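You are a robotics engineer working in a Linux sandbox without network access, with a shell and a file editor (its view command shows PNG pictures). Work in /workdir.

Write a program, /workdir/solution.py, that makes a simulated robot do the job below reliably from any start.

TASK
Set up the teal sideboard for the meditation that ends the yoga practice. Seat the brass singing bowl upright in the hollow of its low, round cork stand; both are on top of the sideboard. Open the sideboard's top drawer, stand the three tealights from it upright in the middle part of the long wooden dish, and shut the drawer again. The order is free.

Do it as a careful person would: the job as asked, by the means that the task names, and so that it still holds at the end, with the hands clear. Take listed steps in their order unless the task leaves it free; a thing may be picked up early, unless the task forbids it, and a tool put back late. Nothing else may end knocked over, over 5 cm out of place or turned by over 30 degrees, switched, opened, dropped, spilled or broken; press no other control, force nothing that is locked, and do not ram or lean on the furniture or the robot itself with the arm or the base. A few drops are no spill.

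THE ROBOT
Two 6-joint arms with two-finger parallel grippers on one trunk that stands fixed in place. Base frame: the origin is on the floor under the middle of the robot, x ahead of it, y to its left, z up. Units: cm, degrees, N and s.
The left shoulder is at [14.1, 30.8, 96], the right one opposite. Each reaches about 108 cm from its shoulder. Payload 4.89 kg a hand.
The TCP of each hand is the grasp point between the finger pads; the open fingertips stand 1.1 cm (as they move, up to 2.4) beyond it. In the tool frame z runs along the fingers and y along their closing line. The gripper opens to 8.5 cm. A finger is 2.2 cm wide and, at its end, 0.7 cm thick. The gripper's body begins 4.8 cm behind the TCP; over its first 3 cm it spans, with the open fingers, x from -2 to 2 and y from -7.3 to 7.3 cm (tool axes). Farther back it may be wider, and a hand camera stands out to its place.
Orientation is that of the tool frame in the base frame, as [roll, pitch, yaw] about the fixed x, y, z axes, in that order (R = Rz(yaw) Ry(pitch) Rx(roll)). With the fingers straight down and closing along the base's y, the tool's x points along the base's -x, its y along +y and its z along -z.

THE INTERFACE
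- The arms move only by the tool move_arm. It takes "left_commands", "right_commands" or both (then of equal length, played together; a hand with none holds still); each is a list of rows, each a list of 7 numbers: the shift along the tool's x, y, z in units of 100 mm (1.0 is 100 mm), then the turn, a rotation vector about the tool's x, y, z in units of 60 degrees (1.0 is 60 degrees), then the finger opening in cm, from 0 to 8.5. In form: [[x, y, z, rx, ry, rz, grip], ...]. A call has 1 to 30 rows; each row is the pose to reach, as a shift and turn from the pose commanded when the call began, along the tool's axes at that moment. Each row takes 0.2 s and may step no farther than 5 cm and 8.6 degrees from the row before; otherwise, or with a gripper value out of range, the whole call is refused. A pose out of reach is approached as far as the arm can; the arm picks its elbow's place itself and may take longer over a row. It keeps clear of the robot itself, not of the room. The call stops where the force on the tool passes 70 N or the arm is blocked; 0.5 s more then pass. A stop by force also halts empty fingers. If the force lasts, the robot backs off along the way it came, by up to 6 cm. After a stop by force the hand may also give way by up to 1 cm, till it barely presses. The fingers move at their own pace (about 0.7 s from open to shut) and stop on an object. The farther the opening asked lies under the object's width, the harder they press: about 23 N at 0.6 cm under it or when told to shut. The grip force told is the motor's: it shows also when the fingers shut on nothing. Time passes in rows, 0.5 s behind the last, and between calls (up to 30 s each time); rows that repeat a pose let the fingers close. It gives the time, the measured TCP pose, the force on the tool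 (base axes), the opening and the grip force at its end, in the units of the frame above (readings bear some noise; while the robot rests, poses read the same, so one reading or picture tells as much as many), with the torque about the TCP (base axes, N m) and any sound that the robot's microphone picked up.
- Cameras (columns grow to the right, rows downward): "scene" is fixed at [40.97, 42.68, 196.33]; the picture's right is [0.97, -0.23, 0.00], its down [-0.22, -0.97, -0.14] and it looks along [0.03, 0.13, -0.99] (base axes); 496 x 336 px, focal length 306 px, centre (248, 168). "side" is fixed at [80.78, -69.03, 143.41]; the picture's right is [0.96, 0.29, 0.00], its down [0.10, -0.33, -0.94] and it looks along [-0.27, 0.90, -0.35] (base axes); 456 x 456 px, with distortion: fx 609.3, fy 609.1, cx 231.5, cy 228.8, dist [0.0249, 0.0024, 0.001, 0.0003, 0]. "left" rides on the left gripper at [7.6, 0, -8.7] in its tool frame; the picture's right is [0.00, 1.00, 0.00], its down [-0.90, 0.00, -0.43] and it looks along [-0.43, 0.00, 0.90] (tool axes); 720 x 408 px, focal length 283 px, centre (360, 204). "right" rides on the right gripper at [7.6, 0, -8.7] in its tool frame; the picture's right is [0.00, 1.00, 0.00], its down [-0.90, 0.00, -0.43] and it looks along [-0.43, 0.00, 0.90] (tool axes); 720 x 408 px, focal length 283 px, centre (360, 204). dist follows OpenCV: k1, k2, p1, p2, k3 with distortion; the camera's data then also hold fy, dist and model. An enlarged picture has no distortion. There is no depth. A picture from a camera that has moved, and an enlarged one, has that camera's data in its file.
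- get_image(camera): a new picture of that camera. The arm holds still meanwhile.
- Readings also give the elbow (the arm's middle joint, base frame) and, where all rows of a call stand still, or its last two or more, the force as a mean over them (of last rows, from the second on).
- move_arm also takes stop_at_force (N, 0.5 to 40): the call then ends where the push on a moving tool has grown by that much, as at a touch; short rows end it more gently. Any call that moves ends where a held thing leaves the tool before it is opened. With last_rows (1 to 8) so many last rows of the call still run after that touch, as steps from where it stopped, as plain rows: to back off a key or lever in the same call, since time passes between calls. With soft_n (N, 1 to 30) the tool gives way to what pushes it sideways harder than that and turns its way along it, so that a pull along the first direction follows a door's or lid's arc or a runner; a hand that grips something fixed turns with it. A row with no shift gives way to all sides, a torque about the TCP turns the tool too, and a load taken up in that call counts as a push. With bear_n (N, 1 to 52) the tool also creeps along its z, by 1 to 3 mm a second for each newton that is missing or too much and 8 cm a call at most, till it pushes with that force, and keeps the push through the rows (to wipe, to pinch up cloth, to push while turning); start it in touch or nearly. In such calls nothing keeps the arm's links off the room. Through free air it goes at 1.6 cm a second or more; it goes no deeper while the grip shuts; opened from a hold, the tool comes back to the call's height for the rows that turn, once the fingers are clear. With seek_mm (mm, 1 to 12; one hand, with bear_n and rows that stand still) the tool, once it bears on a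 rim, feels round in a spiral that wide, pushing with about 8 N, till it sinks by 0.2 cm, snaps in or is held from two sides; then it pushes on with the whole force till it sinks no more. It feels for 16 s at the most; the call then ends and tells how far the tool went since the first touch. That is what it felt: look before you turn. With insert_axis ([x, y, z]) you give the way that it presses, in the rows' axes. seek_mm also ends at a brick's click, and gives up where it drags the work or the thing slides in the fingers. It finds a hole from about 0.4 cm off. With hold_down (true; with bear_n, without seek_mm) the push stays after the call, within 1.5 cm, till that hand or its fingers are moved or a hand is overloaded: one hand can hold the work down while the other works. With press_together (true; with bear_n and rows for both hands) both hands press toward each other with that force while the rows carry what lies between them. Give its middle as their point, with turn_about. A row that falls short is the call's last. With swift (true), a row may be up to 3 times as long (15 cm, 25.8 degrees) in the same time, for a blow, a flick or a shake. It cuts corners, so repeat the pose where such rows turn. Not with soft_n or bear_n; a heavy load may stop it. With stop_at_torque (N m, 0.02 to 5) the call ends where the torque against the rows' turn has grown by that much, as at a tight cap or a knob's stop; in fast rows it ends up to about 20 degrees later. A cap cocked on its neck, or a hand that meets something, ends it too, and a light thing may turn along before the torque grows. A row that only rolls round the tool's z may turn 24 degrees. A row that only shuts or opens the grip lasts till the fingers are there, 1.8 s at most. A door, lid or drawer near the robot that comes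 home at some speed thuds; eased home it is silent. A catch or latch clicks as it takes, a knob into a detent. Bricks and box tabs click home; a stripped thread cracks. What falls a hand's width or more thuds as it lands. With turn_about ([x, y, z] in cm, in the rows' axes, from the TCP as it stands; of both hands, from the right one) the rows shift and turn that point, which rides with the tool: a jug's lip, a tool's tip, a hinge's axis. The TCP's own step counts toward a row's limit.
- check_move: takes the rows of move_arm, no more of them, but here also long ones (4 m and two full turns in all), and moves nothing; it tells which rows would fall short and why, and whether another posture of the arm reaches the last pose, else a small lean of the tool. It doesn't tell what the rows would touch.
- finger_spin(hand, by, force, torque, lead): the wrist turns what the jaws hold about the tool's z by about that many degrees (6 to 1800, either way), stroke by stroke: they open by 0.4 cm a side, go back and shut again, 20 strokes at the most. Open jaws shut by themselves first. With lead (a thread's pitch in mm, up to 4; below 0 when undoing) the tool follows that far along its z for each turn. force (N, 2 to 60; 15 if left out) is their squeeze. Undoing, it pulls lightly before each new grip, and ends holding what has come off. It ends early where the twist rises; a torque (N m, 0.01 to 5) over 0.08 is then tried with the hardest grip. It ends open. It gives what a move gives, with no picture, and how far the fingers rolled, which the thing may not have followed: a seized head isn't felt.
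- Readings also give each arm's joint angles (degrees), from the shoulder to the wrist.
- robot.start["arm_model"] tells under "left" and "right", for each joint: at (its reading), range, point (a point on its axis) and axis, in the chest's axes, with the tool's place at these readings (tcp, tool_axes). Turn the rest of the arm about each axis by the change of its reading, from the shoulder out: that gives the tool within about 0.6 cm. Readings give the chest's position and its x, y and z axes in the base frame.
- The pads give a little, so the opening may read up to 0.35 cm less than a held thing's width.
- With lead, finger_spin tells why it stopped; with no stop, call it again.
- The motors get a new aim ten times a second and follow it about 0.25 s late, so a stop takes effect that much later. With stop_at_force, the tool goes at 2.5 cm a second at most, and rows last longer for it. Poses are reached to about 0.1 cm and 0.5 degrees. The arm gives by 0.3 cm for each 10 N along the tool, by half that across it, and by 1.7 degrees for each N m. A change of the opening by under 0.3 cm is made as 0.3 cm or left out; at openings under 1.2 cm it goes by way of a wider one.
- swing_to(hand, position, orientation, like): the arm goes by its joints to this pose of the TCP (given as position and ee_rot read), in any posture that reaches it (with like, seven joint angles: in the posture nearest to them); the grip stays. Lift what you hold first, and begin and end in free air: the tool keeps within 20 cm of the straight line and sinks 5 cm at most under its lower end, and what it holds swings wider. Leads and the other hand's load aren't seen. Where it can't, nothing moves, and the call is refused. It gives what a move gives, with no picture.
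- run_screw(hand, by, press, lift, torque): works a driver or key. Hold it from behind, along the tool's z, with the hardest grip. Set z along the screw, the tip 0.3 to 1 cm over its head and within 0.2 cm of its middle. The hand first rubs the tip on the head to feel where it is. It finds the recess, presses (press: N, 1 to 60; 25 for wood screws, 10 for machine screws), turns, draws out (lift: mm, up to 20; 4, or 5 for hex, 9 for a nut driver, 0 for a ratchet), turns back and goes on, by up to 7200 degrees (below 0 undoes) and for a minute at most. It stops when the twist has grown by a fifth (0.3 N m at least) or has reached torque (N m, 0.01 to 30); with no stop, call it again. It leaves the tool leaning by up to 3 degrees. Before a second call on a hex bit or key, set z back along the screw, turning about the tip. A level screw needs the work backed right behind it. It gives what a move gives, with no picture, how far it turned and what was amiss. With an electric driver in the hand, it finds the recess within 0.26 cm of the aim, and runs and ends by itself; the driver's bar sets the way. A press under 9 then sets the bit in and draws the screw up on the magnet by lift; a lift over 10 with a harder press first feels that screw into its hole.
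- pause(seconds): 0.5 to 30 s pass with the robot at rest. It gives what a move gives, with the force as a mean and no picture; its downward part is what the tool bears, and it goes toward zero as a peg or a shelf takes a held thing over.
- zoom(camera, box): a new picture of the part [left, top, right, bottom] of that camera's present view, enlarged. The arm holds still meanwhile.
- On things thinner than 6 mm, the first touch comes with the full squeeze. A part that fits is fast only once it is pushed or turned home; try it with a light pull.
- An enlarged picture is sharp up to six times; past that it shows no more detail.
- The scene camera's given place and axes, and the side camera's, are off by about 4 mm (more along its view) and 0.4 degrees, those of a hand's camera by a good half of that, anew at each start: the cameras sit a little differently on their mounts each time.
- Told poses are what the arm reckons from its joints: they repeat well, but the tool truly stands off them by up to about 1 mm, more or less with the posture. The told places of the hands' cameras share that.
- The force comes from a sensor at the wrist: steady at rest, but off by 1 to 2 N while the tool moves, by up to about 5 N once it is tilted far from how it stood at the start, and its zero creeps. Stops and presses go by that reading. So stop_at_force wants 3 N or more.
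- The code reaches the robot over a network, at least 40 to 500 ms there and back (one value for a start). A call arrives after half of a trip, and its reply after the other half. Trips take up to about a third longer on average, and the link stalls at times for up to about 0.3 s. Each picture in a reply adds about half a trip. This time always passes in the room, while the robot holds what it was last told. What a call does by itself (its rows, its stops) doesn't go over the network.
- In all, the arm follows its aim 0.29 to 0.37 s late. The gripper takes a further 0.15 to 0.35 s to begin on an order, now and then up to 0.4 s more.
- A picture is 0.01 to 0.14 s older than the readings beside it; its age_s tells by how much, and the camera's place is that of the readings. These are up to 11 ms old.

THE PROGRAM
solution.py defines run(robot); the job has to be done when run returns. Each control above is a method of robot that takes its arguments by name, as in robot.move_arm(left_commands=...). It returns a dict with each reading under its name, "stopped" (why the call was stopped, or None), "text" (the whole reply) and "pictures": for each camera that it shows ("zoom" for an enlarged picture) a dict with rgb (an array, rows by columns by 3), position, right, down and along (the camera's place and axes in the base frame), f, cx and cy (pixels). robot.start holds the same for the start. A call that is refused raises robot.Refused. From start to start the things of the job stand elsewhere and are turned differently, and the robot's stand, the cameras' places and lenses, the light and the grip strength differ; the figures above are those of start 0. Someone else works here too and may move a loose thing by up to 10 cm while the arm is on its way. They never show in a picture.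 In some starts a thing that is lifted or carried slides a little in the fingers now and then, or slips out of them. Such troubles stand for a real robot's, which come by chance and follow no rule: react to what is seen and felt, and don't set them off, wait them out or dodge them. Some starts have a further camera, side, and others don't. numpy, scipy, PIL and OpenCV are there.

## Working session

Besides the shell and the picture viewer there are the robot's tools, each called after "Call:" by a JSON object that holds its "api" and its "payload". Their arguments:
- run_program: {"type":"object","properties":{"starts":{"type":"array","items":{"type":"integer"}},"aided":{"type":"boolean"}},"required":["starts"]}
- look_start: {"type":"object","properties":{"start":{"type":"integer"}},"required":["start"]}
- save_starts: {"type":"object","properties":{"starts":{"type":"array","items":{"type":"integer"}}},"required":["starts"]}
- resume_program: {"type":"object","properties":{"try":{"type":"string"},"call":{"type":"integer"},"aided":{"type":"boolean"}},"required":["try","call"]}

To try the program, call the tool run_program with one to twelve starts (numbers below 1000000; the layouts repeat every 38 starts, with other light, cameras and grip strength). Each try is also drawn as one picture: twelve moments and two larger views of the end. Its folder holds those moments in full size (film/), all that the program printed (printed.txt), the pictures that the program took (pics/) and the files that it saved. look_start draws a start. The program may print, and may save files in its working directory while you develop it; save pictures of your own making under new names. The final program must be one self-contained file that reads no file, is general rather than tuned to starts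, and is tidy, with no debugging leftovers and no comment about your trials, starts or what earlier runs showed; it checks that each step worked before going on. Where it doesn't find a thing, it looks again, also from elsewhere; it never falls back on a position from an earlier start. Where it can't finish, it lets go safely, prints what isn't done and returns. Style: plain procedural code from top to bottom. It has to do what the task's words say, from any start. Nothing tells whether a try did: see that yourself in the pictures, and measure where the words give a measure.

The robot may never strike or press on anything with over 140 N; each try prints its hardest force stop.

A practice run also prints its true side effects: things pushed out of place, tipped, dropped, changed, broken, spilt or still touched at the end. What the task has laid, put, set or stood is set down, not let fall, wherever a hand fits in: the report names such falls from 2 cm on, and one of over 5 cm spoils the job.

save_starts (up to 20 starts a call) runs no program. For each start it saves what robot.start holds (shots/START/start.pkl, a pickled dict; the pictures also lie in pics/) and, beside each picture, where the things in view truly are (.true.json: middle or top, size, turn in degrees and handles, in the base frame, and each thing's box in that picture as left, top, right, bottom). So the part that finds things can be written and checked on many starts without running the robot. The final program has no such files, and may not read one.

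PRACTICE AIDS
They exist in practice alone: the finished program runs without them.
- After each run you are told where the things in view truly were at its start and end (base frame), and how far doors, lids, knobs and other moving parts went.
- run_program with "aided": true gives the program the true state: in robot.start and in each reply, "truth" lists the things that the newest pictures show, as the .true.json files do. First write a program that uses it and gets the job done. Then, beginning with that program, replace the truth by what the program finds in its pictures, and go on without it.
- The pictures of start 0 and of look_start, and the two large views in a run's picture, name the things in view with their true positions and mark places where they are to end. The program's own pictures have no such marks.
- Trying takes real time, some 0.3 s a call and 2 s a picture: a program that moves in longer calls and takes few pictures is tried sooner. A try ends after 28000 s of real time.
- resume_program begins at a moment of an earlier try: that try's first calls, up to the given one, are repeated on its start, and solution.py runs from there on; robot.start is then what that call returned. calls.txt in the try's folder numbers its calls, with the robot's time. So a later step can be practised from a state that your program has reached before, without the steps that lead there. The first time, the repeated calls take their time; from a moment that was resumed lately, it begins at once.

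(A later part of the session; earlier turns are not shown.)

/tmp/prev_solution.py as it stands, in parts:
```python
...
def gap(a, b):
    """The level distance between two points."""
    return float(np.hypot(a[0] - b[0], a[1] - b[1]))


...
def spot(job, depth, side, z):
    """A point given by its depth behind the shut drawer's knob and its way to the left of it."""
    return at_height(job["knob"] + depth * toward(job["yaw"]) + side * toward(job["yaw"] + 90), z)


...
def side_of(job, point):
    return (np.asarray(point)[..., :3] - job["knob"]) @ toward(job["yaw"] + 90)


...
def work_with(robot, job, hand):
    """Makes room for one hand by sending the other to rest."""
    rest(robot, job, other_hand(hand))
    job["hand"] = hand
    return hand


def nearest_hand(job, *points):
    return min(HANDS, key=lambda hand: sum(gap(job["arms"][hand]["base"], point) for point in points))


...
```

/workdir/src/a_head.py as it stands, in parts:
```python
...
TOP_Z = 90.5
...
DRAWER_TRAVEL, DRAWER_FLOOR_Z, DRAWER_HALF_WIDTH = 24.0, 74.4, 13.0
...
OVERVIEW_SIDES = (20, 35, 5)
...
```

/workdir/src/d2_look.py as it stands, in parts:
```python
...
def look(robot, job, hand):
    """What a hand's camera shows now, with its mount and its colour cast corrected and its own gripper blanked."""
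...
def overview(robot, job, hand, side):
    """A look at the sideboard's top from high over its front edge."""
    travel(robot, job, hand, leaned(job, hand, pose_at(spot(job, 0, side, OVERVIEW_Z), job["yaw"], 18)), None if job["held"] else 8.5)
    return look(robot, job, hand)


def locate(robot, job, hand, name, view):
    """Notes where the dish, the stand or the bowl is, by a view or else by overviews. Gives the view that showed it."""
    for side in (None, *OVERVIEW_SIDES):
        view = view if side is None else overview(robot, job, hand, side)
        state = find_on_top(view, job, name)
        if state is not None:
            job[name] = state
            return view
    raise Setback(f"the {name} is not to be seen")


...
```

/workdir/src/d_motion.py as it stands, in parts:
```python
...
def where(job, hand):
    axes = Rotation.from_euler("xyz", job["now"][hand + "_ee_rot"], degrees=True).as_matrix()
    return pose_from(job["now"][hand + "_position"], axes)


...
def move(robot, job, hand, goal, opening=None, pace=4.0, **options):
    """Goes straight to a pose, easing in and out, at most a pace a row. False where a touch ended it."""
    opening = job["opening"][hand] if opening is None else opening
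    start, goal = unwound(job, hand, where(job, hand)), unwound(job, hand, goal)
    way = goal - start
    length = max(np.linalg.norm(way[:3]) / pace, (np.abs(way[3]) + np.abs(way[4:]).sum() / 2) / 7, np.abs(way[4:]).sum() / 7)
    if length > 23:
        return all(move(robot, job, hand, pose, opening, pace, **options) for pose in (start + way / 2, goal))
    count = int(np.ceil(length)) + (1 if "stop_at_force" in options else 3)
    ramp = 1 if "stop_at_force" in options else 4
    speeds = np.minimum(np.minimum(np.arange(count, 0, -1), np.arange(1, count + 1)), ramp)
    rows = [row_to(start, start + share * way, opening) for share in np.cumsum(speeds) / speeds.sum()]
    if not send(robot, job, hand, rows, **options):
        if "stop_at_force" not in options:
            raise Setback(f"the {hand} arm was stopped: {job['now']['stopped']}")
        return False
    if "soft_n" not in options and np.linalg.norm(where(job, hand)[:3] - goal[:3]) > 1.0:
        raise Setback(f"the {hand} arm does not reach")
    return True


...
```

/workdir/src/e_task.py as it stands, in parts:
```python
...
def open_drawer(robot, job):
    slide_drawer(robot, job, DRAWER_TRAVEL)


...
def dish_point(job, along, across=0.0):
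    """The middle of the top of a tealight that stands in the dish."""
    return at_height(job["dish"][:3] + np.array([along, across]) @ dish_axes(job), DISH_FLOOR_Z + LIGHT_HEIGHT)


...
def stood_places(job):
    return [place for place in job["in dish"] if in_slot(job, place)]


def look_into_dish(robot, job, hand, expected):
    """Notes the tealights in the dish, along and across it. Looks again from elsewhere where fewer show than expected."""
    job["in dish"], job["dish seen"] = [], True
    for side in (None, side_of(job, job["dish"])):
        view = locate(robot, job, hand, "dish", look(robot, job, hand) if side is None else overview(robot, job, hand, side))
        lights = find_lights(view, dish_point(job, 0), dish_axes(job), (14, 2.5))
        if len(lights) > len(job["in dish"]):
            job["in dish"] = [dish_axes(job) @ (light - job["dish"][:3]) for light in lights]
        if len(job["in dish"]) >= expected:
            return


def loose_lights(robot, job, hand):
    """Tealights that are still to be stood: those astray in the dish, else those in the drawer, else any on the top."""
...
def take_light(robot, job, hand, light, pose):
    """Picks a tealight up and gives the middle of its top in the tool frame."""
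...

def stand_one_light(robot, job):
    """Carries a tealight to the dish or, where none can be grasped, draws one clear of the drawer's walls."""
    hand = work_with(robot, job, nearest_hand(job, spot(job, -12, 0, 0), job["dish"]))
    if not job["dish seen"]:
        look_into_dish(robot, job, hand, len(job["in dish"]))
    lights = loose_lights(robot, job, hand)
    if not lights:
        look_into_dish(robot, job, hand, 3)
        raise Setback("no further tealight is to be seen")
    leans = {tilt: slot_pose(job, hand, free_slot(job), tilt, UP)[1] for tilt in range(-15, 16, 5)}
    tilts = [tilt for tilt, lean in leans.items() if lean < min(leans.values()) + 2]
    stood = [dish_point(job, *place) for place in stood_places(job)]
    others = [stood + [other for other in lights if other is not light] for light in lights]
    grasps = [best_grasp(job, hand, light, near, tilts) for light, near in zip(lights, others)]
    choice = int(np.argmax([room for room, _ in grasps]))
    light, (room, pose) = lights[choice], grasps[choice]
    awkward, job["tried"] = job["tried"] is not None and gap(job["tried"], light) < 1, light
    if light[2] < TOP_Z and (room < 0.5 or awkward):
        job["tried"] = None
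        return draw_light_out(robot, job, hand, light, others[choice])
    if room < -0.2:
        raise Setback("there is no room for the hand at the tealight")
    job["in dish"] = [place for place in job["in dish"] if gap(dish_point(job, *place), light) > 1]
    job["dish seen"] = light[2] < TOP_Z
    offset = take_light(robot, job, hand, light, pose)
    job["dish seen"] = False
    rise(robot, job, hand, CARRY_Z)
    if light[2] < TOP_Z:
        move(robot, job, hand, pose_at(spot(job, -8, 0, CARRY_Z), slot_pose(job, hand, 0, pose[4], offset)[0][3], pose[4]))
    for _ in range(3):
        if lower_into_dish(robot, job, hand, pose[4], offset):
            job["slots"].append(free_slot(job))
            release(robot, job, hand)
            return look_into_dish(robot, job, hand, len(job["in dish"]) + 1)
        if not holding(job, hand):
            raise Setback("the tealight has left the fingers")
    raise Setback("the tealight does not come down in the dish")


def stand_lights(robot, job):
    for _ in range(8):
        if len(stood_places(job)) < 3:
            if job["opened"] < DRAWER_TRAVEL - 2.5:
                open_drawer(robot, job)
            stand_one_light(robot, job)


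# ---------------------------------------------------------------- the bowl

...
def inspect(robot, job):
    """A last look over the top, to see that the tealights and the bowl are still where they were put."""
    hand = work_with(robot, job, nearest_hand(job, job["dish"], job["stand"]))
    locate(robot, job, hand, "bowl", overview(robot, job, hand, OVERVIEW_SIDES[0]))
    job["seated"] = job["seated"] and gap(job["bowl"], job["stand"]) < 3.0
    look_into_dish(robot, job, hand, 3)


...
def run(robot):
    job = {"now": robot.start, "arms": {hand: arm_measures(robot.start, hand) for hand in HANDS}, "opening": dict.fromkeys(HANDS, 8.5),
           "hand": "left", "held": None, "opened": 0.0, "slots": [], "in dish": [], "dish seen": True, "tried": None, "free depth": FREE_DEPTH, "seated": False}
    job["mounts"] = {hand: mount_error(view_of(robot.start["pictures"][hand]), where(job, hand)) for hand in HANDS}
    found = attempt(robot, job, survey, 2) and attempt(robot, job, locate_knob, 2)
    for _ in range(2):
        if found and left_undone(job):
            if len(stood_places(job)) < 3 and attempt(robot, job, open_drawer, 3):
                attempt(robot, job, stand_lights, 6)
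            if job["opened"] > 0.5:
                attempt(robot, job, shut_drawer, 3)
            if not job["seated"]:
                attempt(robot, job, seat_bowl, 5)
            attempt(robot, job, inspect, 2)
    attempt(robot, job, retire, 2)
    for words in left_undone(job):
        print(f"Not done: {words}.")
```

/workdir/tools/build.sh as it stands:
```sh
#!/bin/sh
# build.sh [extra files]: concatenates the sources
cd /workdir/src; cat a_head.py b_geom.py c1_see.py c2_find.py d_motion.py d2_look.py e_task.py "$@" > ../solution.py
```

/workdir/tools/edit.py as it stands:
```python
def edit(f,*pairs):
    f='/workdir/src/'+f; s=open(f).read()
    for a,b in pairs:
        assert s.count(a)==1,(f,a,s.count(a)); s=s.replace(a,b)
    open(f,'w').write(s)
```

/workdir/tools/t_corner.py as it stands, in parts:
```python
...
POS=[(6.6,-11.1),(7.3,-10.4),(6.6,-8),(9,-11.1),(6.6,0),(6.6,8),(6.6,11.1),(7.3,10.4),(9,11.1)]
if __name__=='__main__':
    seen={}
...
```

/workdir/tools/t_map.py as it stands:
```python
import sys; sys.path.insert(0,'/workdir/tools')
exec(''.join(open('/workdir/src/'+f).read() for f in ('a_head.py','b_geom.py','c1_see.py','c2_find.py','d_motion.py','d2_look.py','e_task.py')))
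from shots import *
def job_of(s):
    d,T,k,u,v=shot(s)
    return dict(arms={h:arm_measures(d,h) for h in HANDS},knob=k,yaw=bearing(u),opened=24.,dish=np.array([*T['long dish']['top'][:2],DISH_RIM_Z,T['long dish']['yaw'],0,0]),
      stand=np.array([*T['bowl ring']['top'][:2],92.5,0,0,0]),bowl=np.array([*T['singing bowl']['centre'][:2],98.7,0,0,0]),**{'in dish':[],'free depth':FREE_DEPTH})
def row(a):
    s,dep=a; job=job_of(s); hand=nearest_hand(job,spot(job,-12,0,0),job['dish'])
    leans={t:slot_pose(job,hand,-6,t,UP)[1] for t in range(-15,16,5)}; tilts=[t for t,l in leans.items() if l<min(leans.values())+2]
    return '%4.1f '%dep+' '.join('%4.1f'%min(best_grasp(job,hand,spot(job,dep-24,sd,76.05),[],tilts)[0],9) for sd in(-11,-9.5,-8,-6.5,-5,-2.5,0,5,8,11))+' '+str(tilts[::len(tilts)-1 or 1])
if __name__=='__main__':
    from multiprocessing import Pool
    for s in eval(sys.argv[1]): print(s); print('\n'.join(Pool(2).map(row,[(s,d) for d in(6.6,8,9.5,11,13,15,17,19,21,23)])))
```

View /tmp/crops.png

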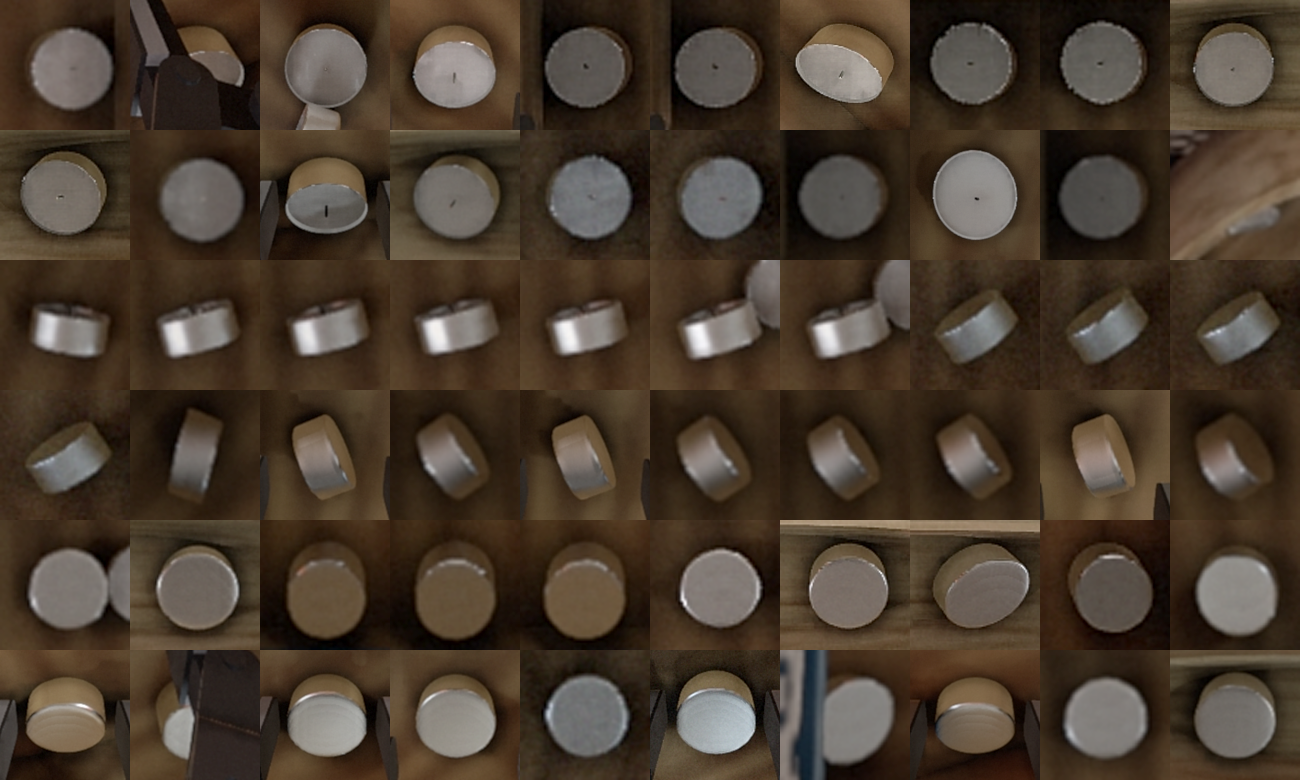

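```bash
cd /workdir && python3 - <<'E'
import sys; sys.path.insert(0,'tools')
from edit import edit
edit('d2_look.py',
('''    """Notes where the dish, the stand or the bowl is, by a view or else by overviews. Gives the view that showed it."""''',
'''    """Notes where the dish, the stand or the bowl is and gives the view that showed it. Only overviews tell of a new place."""'''),
('''        if state is not None:
            job[name] = state''','''        if state is not None and (side is not None or gap(state, job.get(name, state)) < 4):
            job[name] = state'''))
edit('e_task.py',
('''def look_into_dish(robot, job, hand, expected):''','''def look_into_dish(robot, job, hand, view, expected):'''),
('''    job["in dish"], job["dish seen"] = [], True
    for side in (None, side_of(job, job["dish"])):
        view = locate(robot, job, hand, "dish", look(robot, job, hand) if side is None else overview(robot, job, hand, side))''',
'''    job["in dish"] = []
    for side in (None, side_of(job, job["dish"])):
        view = locate(robot, job, hand, "dish", view if side is None else overview(robot, job, hand, side))'''),
('''def stand_one_light(robot, job):
    """Carries a tealight to the dish or, where none can be grasped, draws one clear of the drawer's walls."""
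    hand = work_with(robot, job, nearest_hand(job, spot(job, -12, 0, 0), job["dish"]))
    if not job["dish seen"]:
        look_into_dish(robot, job, hand, len(job["in dish"]))
    lights = loose_lights(robot, job, hand)
    if not lights:
        look_into_dish(robot, job, hand, 3)
''','''def stand_one_light(robot, job, hand):
    """Carries a tealight to the dish or, where none can be grasped, draws one clear of the drawer's walls."""
    lights = loose_lights(robot, job, hand)
    if not lights:
'''),
('''    job["in dish"] = [place for place in job["in dish"] if gap(dish_point(job, *place), light) > 1]
    job["dish seen"] = light[2] < TOP_Z
    offset = take_light(robot, job, hand, light, pose)
    job["dish seen"] = False
''','''    offset = take_light(robot, job, hand, light, pose)
'''),
('''            return look_into_dish(robot, job, hand, len(job["in dish"]) + 1)''','''            return look_into_dish(robot, job, hand, look(robot, job, hand), len(stood) + 1)'''),
('''def stand_lights(robot, job):
    for _ in range(8):
        if len(stood_places(job)) < 3:
            if job["opened"] < DRAWER_TRAVEL - 2.5:
                open_drawer(robot, job)
            stand_one_light(robot, job)
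''','''def stand_lights(robot, job):
    hand = work_with(robot, job, nearest_hand(job, spot(job, -12, 0, 0), job["dish"]))
    look_into_dish(robot, job, hand, overview(robot, job, hand, side_of(job, job["dish"])), len(stood_places(job)))
    for _ in range(12):
        if len(stood_places(job)) < 3:
            if job["opened"] < DRAWER_TRAVEL - 2.5:
                open_drawer(robot, job)
            stand_one_light(robot, job, work_with(robot, job, hand))
'''),
('''    locate(robot, job, hand, "bowl", overview(robot, job, hand, OVERVIEW_SIDES[0]))
    job["seated"] = job["seated"] and gap(job["bowl"], job["stand"]) < 3.0
    look_into_dish(robot, job, hand, 3)''','''    view = locate(robot, job, hand, "bowl", overview(robot, job, hand, OVERVIEW_SIDES[0]))
    job["seated"] = job["seated"] and gap(job["bowl"], job["stand"]) < 3.0
    look_into_dish(robot, job, hand, view, 3)'''),
(''' "dish seen": True,''',''))
s=open('tools/t_corner.py').read()
s=s.replace("if __name__","if len(sys.argv)>1: POS=eval(sys.argv[1])\nif __name__")
open('tools/t_corner.py','w').write(s)
E
OMP_NUM_THREADS=1 python3 tools/t_corner.py "[(d,s) for d in (18,21,23) for s in (-11,0,11)]"
```

```text
[(18, -11), (18, 0), (18, 11), (21, -11), (21, 0), (21, 11), (23, -11), (23, 0), (23, 11)]
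0 [60. 38.] 45 l  1.1(10,0,-40|5,1.0)  2.1(120,-35,0|4,1.4)  0.9(-110,-45,15|5,1.7)  0.4(-80,25,25|6,1.6)  1.5(-130,-35,15|4,1.3)  0.7(-130,-45,0|6,2.0)  0.3(90,0,-40|4,0.5) -0.1(-140,-45,0|6,0.6)  0.1(-80,-10,40|8,0.3) 2.1s
1 [ 59. -15.] -0 r  0.9(-70,45,15|5,1.7)  2.1(-120,-35,0|4,1.4)  1.1(-10,0,40|5,1.0)  0.7(130,-45,0|6,2.0)  1.3(-130,-35,15|4,1.3)  0.4(80,25,-25|6,1.6)  0.1(80,-10,-40|8,0.3) -0.1(140,-45,0|6,0.6)  0.3(-90,0,40|4,0.5) 2.1s
2 [ 64. -10.] -0 r  0.9(-70,45,15|5,1.7)  2.1(-120,-35,0|4,1.4)  1.1(-10,0,40|5,1.0)  0.7(130,-45,0|6,2.0)  1.5(130,-35,-15|4,1.3)  0.4(80,25,-25|6,1.6)  0.1(80,-10,-40|8,0.3) -0.1(140,-45,0|6,0.6)  0.3(-90,0,40|4,0.5) 2.2s
6 [ 59. -10.] -0 r  0.9(-70,45,15|5,1.7)  2.1(-120,-35,0|4,1.4)  1.1(-10,0,40|5,1.0)  0.7(130,-45,0|6,2.0)  1.5(130,-35,-15|4,1.3)  0.4(80,25,-25|6,1.6)  0.1(80,-10,-40|8,0.3) -0.1(140,-45,0|6,0.6)  0.3(-90,0,40|4,0.5) 2.3s
10 [ 69. -15.] -0 r  0.9(-70,45,15|5,1.7)  2.1(-120,-35,0|4,1.4)  1.1(-10,0,40|5,1.0)  0.7(130,-45,0|6,2.0)  1.4(-130,-35,15|4,1.3)  0.4(80,25,-25|6,1.6)  0.1(80,-10,-40|8,0.3) -0.1(140,-45,0|6,0.6)  0.3(-90,0,40|4,0.5) 2.1s
13 [ 59. -20.] -0 r  0.9(-70,45,15|5,1.7)  2.1(-120,-35,0|4,1.4)  1.1(-10,0,40|5,1.0)  0.7(130,-45,0|6,2.0)  1.5(-130,-35,15|4,1.3)  0.4(80,25,-25|6,1.6)  0.1(80,-10,-40|8,0.3) -0.1(140,-45,0|6,0.6)  0.3(-90,0,40|4,0.5) 2.2s
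15 [ 64. -20.] -0 r  0.9(-70,45,15|5,1.7)  2.1(-120,-35,0|4,1.4)  1.1(-10,0,40|5,1.0)  0.6(130,-45,0|6,2.0)  1.5(-130,-35,15|4,1.3)  0.4(80,25,-25|6,1.6)  0.1(80,-10,-40|8,0.3) -0.1(140,-45,0|6,0.6) -0.1(-50,-10,40|8,0.1) 2.4s
17 [ 69. -10.] -0 r  0.9(-70,45,15|5,1.7)  2.1(-120,-35,0|4,1.4)  1.1(-10,0,40|5,1.0)  0.7(130,-45,0|6,2.0)  1.5(130,-35,-15|4,1.3)  0.4(80,25,-25|6,1.6)  0.1(80,-10,-40|8,0.3) -0.1(140,-45,0|6,0.6)  0.3(-90,0,40|4,0.5) 2.1s
20 [ 64. -15.] -0 r  0.9(-70,45,15|5,1.7)  2.1(-120,-35,0|4,1.4)  1.1(-10,0,40|5,1.0)  0.7(130,-45,0|6,2.0)  1.3(-130,-35,15|4,1.3)  0.4(80,25,-25|6,1.6)  0.1(80,-10,-40|8,0.3) -0.1(140,-45,0|6,0.6)  0.3(-90,0,40|4,0.5) 2.4s
34 [ 69. -20.] -0 r  0.9(-70,45,15|5,1.7)  2.1(-120,-35,0|4,1.4)  1.1(-10,0,40|5,1.0)  0.8(-130,-10,40|6,1.0)  1.5(-130,-35,15|4,1.3)  0.4(80,25,-25|6,1.6)  0.1(80,-10,-40|8,0.3) -0.1(140,-45,0|6,0.6) -0.1(-50,-10,40|8,0.1) 2.4s
```

```bash
cd /workdir && grep -n "FORCED DROP bowl" -A75 runs/031_start102/trace.txt | cut -c1-190
```

```text
180:## FORCED DROP bowl 4 8 [80.19, 0.94, 104.05]
181-## Setback: dropped.
182-140 t 359.1 l 2 [80.19, 0.94, 104.05, 139.9, -29.9, -0.4] uv (21.0, 20.98) F [-0.2, 0.4, 0.1] w 3.48 {} 
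183-141 t 360.9 l 5 [80.16, 0.94, 106.01, 139.9, -29.9, -0.4] uv (20.97, 20.98) F [-0.4, 0.1, -0.2] w 3.48 {} 
184-142 t 363.6 l 10 [55.28, 1.04, 106.05, 139.9, -30.0, -0.4] uv (-3.91, 21.09) F [-0.3, -0.3, 0.3] w 3.48 {} 
185-143 t 367.4 l 15 [57.19, 0.52, 118.03, 69.7, -6.2, -0.3] uv (-2.0, 20.57) F [-0.2, -0.4, -0.5] w 8.52 {} 
186-144 t 371.1 l 15 [59.25, -0.1, 129.98, 0.1, 17.9, 0.4] uv (0.06, 19.95) F [-0.4, 0.2, -0.4] w 8.52 {} 
187-145 look overview/seat_bowl
188-   F dish [72.06, -10.09, 95.55, -81.23, 0.0, 0.0] ERR [0.2, 0.03, 0.77]
189-   F bowl [82.56, 3.37, 98.33, 0.0, 5.15, 0.52] ERR ([0.36, -0.13], 94.7, 0)
190-146 t 373.4 l 5 [55.19, -0.09, 130.03, 0.1, 17.9, 0.4] uv (-4.0, 19.96) F [0.3, -0.2, -0.6] w 8.52 {} 
191-147 t 377.8 l 18 [55.19, -2.07, 118.01, -92.4, -5.8, 0.0] uv (-4.0, 17.98) F [-0.2, -0.2, -0.4] w 3.48 {} 
192-148 t 382.2 l 18 [55.18, -3.85, 106.11, 174.9, -30.2, 0.0] uv (-4.01, 16.2) F [-0.1, 0.4, 0.3] w 3.48 {} 
193-149 t 384.9 l 10 [81.66, -3.88, 106.07, 175.0, -29.8, -0.1] uv (22.47, 16.16) F [-0.3, 0.1, -0.2] w 3.48 {} 
194-150 look confirm/take_bowl
195-   F bowl [82.15, 3.64, 98.66, 0.0, 0.02, -0.46] ERR ([-0.05, 0.14], 94.7, 0)
196-151 t 386.7 l 4 [81.28, -3.62, 106.06, 175.1, -30.2, 0.2] uv (22.09, 16.42) F [-0.2, -0.1, -0.1] w 3.48 {} 
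197-152 t 389.8 l 12 [81.27, -3.64, 101.93, 175.1, -30.1, 0.1] uv (22.08, 16.4) F [0.0, 0.0, 0.3] w 3.48 {'stop_at_force': 4} 
198-153 look confirm/take_bowl
199-   F bowl [82.16, 3.65, 98.68, 0.0, 0.12, -0.39] ERR ([-0.04, 0.15], 94.7, 0)
200-154 t 391.6 l 4 [81.21, -3.59, 101.94, 174.9, -29.7, -0.2] uv (22.02, 16.45) F [-0.1, -0.1, 0.4] w 3.48 {} 
201-155 t 394.9 l 13 [81.28, -3.59, 97.46, 175.1, -30.1, 0.1] uv (22.09, 16.45) F [-0.3, -0.3, 0.4] w 3.48 {'stop_at_force': 4} 
202-156 look take_bowl/seat_bowl
203-   F bowl [82.16, 3.66, 98.53, 0.0, 0.66, -2.06] ERR ([-0.04, 0.16], 94.7, 0)
204-157 t 396.9 l 2 [81.25, -3.6, 97.39, 175.5, -30.0, 0.8] uv (22.06, 16.44) F [-1.3, -0.5, 0.6] w 0.8 {} 
205-158 t 400.2 l 10 [81.28, -3.68, 104.02, 175.0, -30.2, -0.1] uv (22.09, 16.36) F [0.0, 0.5, -6.4] w 0.8 {'stop_at_force': 12} 
206-159 t 405.8 l 16 [83.43, 8.02, 103.96, 175.0, -30.1, 0.1] uv (24.24, 28.06) F [-0.4, -0.4, -6.5] w 0.8 {'stop_at_force': 12} 
207-160 look bring_bowl_beside_stand/seat_bowl
208-   F stand [88.0, -6.18, 92.5, 0.0, 0.0, 0.0] ERR [0.1, -0.08]
209-## Setback: the stand is too close to the mirror's frame.
210-161 t 409.9 l 15 [83.36, 7.98, 101.91, 175.0, -30.1, 0.0] uv (24.17, 28.02) F [-0.1, 0.0, -6.0] w 0.8 {'stop_at_force': 3.5} 
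211-162 t 413.6 l 15 [83.43, 8.04, 100.01, 175.0, -30.1, 0.0] uv (24.24, 28.08) F [-0.6, 0.3, -5.6] w 0.8 {'stop_at_force': 3.5} 
212-163 t 417.4 l 15 [83.43, 8.04, 97.94, 175.0, -30.1, 0.0] uv (24.24, 28.08) F [-0.3, 0.4, -6.4] w 0.8 {'stop_at_force': 3.5} 
213-164 t 419.6 l 15 [83.49, 8.02, 97.34, 175.0, -30.0, -0.1] uv (24.3, 28.06) F [-0.6, -0.2, -5.4] w 0.8 {'stop_at_force': 3.5} stopped in row 8 (left hand): the force on the tool changed b
214-165 t 421.1 l 2 [83.49, 8.01, 97.35, 175.0, -30.0, 0.0] uv (24.3, 28.05) F [-0.4, -0.1, 0.0] w 3.48 {} 
215-166 t 422.9 l 5 [83.47, 8.02, 99.32, 175.0, -30.0, 0.0] uv (24.28, 28.06) F [-0.5, 0.4, -0.4] w 3.48 {} 
216-167 t 424.6 l 5 [83.42, 8.09, 104.04, 175.0, -30.0, 0.0] uv (24.23, 28.13) F [-0.2, 0.1, -0.4] w 3.48 {} 
217-168 t 427.6 l 11 [55.2, 8.16, 104.03, 175.1, -29.9, 0.3] uv (-3.99, 28.21) F [0.3, 0.2, -0.4] w 3.48 {} 
218-169 t 432.0 l 18 [57.24, 4.01, 117.0, -92.4, -6.1, 0.1] uv (-1.95, 24.06) F [0.2, -0.6, -0.9] w 8.48 {} 
219-170 t 436.3 l 18 [59.12, 0.02, 130.0, -0.1, 18.1, -0.3] uv (-0.07, 20.07) F [-0.4, -0.3, -0.6] w 8.48 {} 
220-171 look overview/seat_bowl
221-   F dish [72.08, -10.0, 95.55, -81.46, 0.0, 0.0] ERR [0.12, 0.07, 0.54]
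222-   F bowl [84.44, 15.54, 98.79, 0.0, -0.32, 1.93] ERR ([0.34, 0.04], 94.7, 0)
223-172 t 440.5 l 15 [57.12, -0.52, 117.03, 69.9, -5.7, -0.2] uv (-2.07, 19.53) F [0.3, -0.6, 0.2] w 8.48 {} 
224-173 t 444.3 l 15 [55.21, -1.1, 103.96, 140.0, -29.9, 0.1] uv (-3.98, 18.95) F [-0.5, 0.0, 0.5] w 8.48 {} 
225-174 t 447.0 l 10 [81.87, -0.93, 103.94, 139.9, -29.8, 0.1] uv (22.68, 19.11) F [-0.6, 0.3, 0.7] w 8.48 {} 
226-175 look confirm/ready_stand
227-   F stand [88.07, -6.09, 92.5, 0.0, 0.0, 0.0] ERR [0.17, 0.01]
228-176 t 449.0 l 5 [86.87, -5.92, 104.08, 140.1, -29.9, 0.1] uv (27.68, 14.12) F [-0.2, 0.0, 0.2] w 0.0 {} 
229-177 t 453.1 l 17 [86.93, -5.95, 96.13, 140.1, -30.0, 0.1] uv (27.74, 14.09) F [-0.1, 0.0, 0.6] w 0.0 {'stop_at_force': 4} 
230-178 t 455.9 l 12 [86.96, -5.95, 95.16, 140.1, -30.0, 0.1] uv (27.77, 14.09) F [0.3, -0.3, 1.6] w 0.0 {'stop_at_force': 3.5} stopped in row 11 (left hand): the force on the tool changed b
231-179 t 457.5 l 4 [86.95, -5.94, 95.15, 140.1, -30.1, 0.1] uv (27.76, 14.1) F [0.1, -0.6, 3.2] w 0.0 {} 
232-180 t 459.0 l 4 [85.78, -5.91, 95.16, 140.1, -30.3, -0.1] uv (26.59, 14.13) F [1.5, -0.1, 3.5] w 0.0 {'stop_at_force': 12} 
233-181 t 461.0 l 6 [85.74, -5.93, 98.01, 140.1, -30.2, 0.0] uv (26.55, 14.11) F [-0.2, -0.3, -0.1] w 0.0 {} 
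234-182 t 462.9 l 6 [85.72, -5.91, 104.02, 140.1, -30.2, 0.0] uv (26.53, 14.13) F [-0.1, -0.2, -0.1] w 0.0 {} 
235-183 t 464.7 l 5 [80.75, -0.93, 104.0, 140.2, -30.1, 0.0] uv (21.56, 19.11) F [0.2, -0.8, 0.7] w 8.48 {} 
236-184 look confirm/ready_stand
237-   F stand [86.98, -6.04, 92.5, 0.0, 0.0, 0.0] ERR [0.18, 0.06]
238-185 t 466.9 l 6 [79.5, 10.04, 106.57, 140.1, -30.1, -0.1] uv (20.31, 30.08) F [-0.3, -0.8, 0.3] w 3.52 {} 
239-186 look confirm/take_bowl
240-   F bowl [84.13, 15.6, 98.7, 0.0, 0.28, 0.05] ERR ([0.03, 0.1], 94.7, 0)
241-187 t 468.6 l 4 [79.24, 10.2, 106.56, 140.1, -30.0, -0.1] uv (20.05, 30.24) F [0.1, -0.7, 0.5] w 3.52 {} 
242-188 t 471.9 l 13 [79.24, 10.2, 101.97, 139.6, -30.0, -0.1] uv (20.05, 30.24) F [0.0, -0.1, 0.5] w 3.52 {'stop_at_force': 4} 
243-189 look confirm/take_bowl
244-   F bowl [84.17, 15.57, 98.54, 0.0, 1.92, -0.48] ERR ([0.07, 0.07], 94.7, 0)
245-190 t 473.7 l 4 [79.31, 10.13, 101.98, 140.1, -30.0, -0.1] uv (20.12, 30.17) F [-0.1, 0.0, 0.5] w 3.52 {} 
246-191 t 477.0 l 13 [79.25, 10.12, 97.28, 140.1, -30.0, -0.1] uv (20.06, 30.16) F [-0.2, -0.3, 0.8] w 3.52 {'stop_at_force': 4} 
247-192 look take_bowl/seat_bowl
248-   F bowl [84.13, 15.62, 98.33, 0.0, -0.17, -3.24] ERR ([0.03, 0.12], 94.7, 0)
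249-193 t 478.8 l 2 [79.25, 10.12, 97.3, 140.1, -30.1, 0.0] uv (20.06, 30.16) F [-0.3, -0.8, 1.6] w 0.8 {} 
250-194 t 482.2 l 10 [79.27, 10.11, 103.92, 140.3, -29.9, 0.4] uv (20.08, 30.15) F [0.0, -0.1, -5.9] w 0.76 {'stop_at_force': 12} 
251-195 t 485.3 l 9 [79.31, 4.32, 103.95, 140.0, -30.2, -0.1] uv (20.12, 24.36) F [-0.2, 0.1, -5.7] w 0.64 {'stop_at_force': 12} 
252-196 look bring_bowl_beside_stand/seat_bowl
253-   F stand [87.01, -6.1, 92.5, 0.0, 0.0, 0.0] ERR [0.21, -0.0]
254-197 t 492.9 l 22 [80.8, -11.95, 103.86, 140.0, -30.2, -0.1] uv (21.61, 8.09) F [-0.3, 0.2, -5.7] w 0.64 {'stop_at_force': 12} 
255-198 look seat_bowl/attempt
```

```bash
cd /workdir && grep -n "left arm does not reach" -B16 -A6 runs/031_start102/trace.txt | cut -c1-330
```

```text
252-196 look bring_bowl_beside_stand/seat_bowl
253-   F stand [87.01, -6.1, 92.5, 0.0, 0.0, 0.0] ERR [0.21, -0.0]
254-197 t 492.9 l 22 [80.8, -11.95, 103.86, 140.0, -30.2, -0.1] uv (21.61, 8.09) F [-0.3, 0.2, -5.7] w 0.64 {'stop_at_force': 12} 
255-198 look seat_bowl/attempt
256-199 t 496.5 l 13 [82.42, -11.82, 100.86, 140.0, -30.2, -0.1] uv (23.23, 8.22) F [0.2, 0.0, -5.4] w 0.64 {'stop_at_force': 5} 
257-200 t 500.6 l 20 [82.42, -11.9, 98.75, 140.0, -30.1, -0.2] uv (23.23, 8.14) F [-0.8, 0.2, -4.8] w 0.64 {'stop_at_force': 3.5} stopped in row 18 (left hand): the force on the tool changed by as much as was asked; the commanded pose now lies on the row's line, as far along as the tool got
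258-201 t 502.2 l 4 [82.39, -11.88, 98.67, 139.8, -30.2, -0.7] uv (23.2, 8.16) F [-1.6, -2.2, 0.5] w 0.64 {} 
259-202 t 503.8 l 4 [82.38, -11.9, 98.6, 139.5, -30.1, -1.2] uv (23.19, 8.14) F [-0.8, -1.5, 3.0] w 0.64 {} 
260-203 t 506.8 l 2 [82.41, -11.89, 98.63, 139.5, -30.0, -1.1] uv (23.22, 8.15) F [-0.5, -0.1, 0.3] w 3.52 {} 
261-204 t 508.5 l 5 [82.41, -11.88, 100.24, 140.0, -30.1, -0.2] uv (23.22, 8.16) F [-0.2, -0.2, -0.1] w 3.52 {} 
262-205 t 510.3 l 5 [82.42, -11.86, 103.98, 140.0, -30.1, -0.2] uv (23.23, 8.18) F [-0.4, -0.2, -0.2] w 3.52 {} 
263-206 t 512.1 l 5 [82.44, -11.86, 107.85, 140.0, -30.1, -0.2] uv (23.25, 8.18) F [0.3, -0.1, -0.4] w 3.52 {} 
264-207 look confirm/seat_bowl
265-   F bowl [86.95, -5.97, 99.76, 0.0, -1.59, 0.54] ERR ([-0.05, 0.23], 95.7, 2)
266-208 t 515.1 l 10 [55.36, -11.58, 112.02, 139.0, -30.1, -0.2] uv (-3.83, 8.47) F [0.3, -0.1, -0.1] w 3.52 {} 
267-209 t 521.1 l 26 [47.72, 66.69, 125.02, 0.7, 0.1, -0.1] uv (-11.45, 86.74) F [0.5, -0.5, -0.3] w 3.52 {} 
268:## Setback: the left arm does not reach.
269-210 t 522.9 l 5 [47.72, 66.67, 127.06, 0.7, 0.1, -0.0] uv (-11.45, 86.72) F [0.1, -0.4, -0.7] w 3.52 {} 
270-211 t 527.6 r 20 [59.16, -0.07, 129.93, 0.0, 18.0, -0.3] uv (-0.03, 19.98) F [-0.2, 0.0, 0.7] w 8.48 {} 
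271-212 look overview/inspect
272-   F bowl [87.37, -6.26, 99.33, 0.0, -0.72, -0.94] ERR ([0.37, -0.06], 95.7, 2)
273-213 look look_into_dish/inspect
274-   F dish [72.02, -9.74, 95.55, -82.39, 0.0, 0.0] ERR [-0.15, 0.04, -0.39]
```

```bash
cd /workdir && python3 - <<'E'
import sys; sys.path.insert(0,'tools')
from edit import edit
edit('d_motion.py',
('''np.linalg.norm(where(job, hand)[:3] - goal[:3]) > 1.0:''','''np.linalg.norm(where(job, hand)[:3] - goal[:3]) > 1.0 + np.linalg.norm(way[:3]) / 50:'''))
E
tools/build.sh && python3 -c "import ast;ast.parse(open('solution.py').read())" && python3 -m pyflakes solution.py
```

```text
python3.13: No module named pyflakes
```

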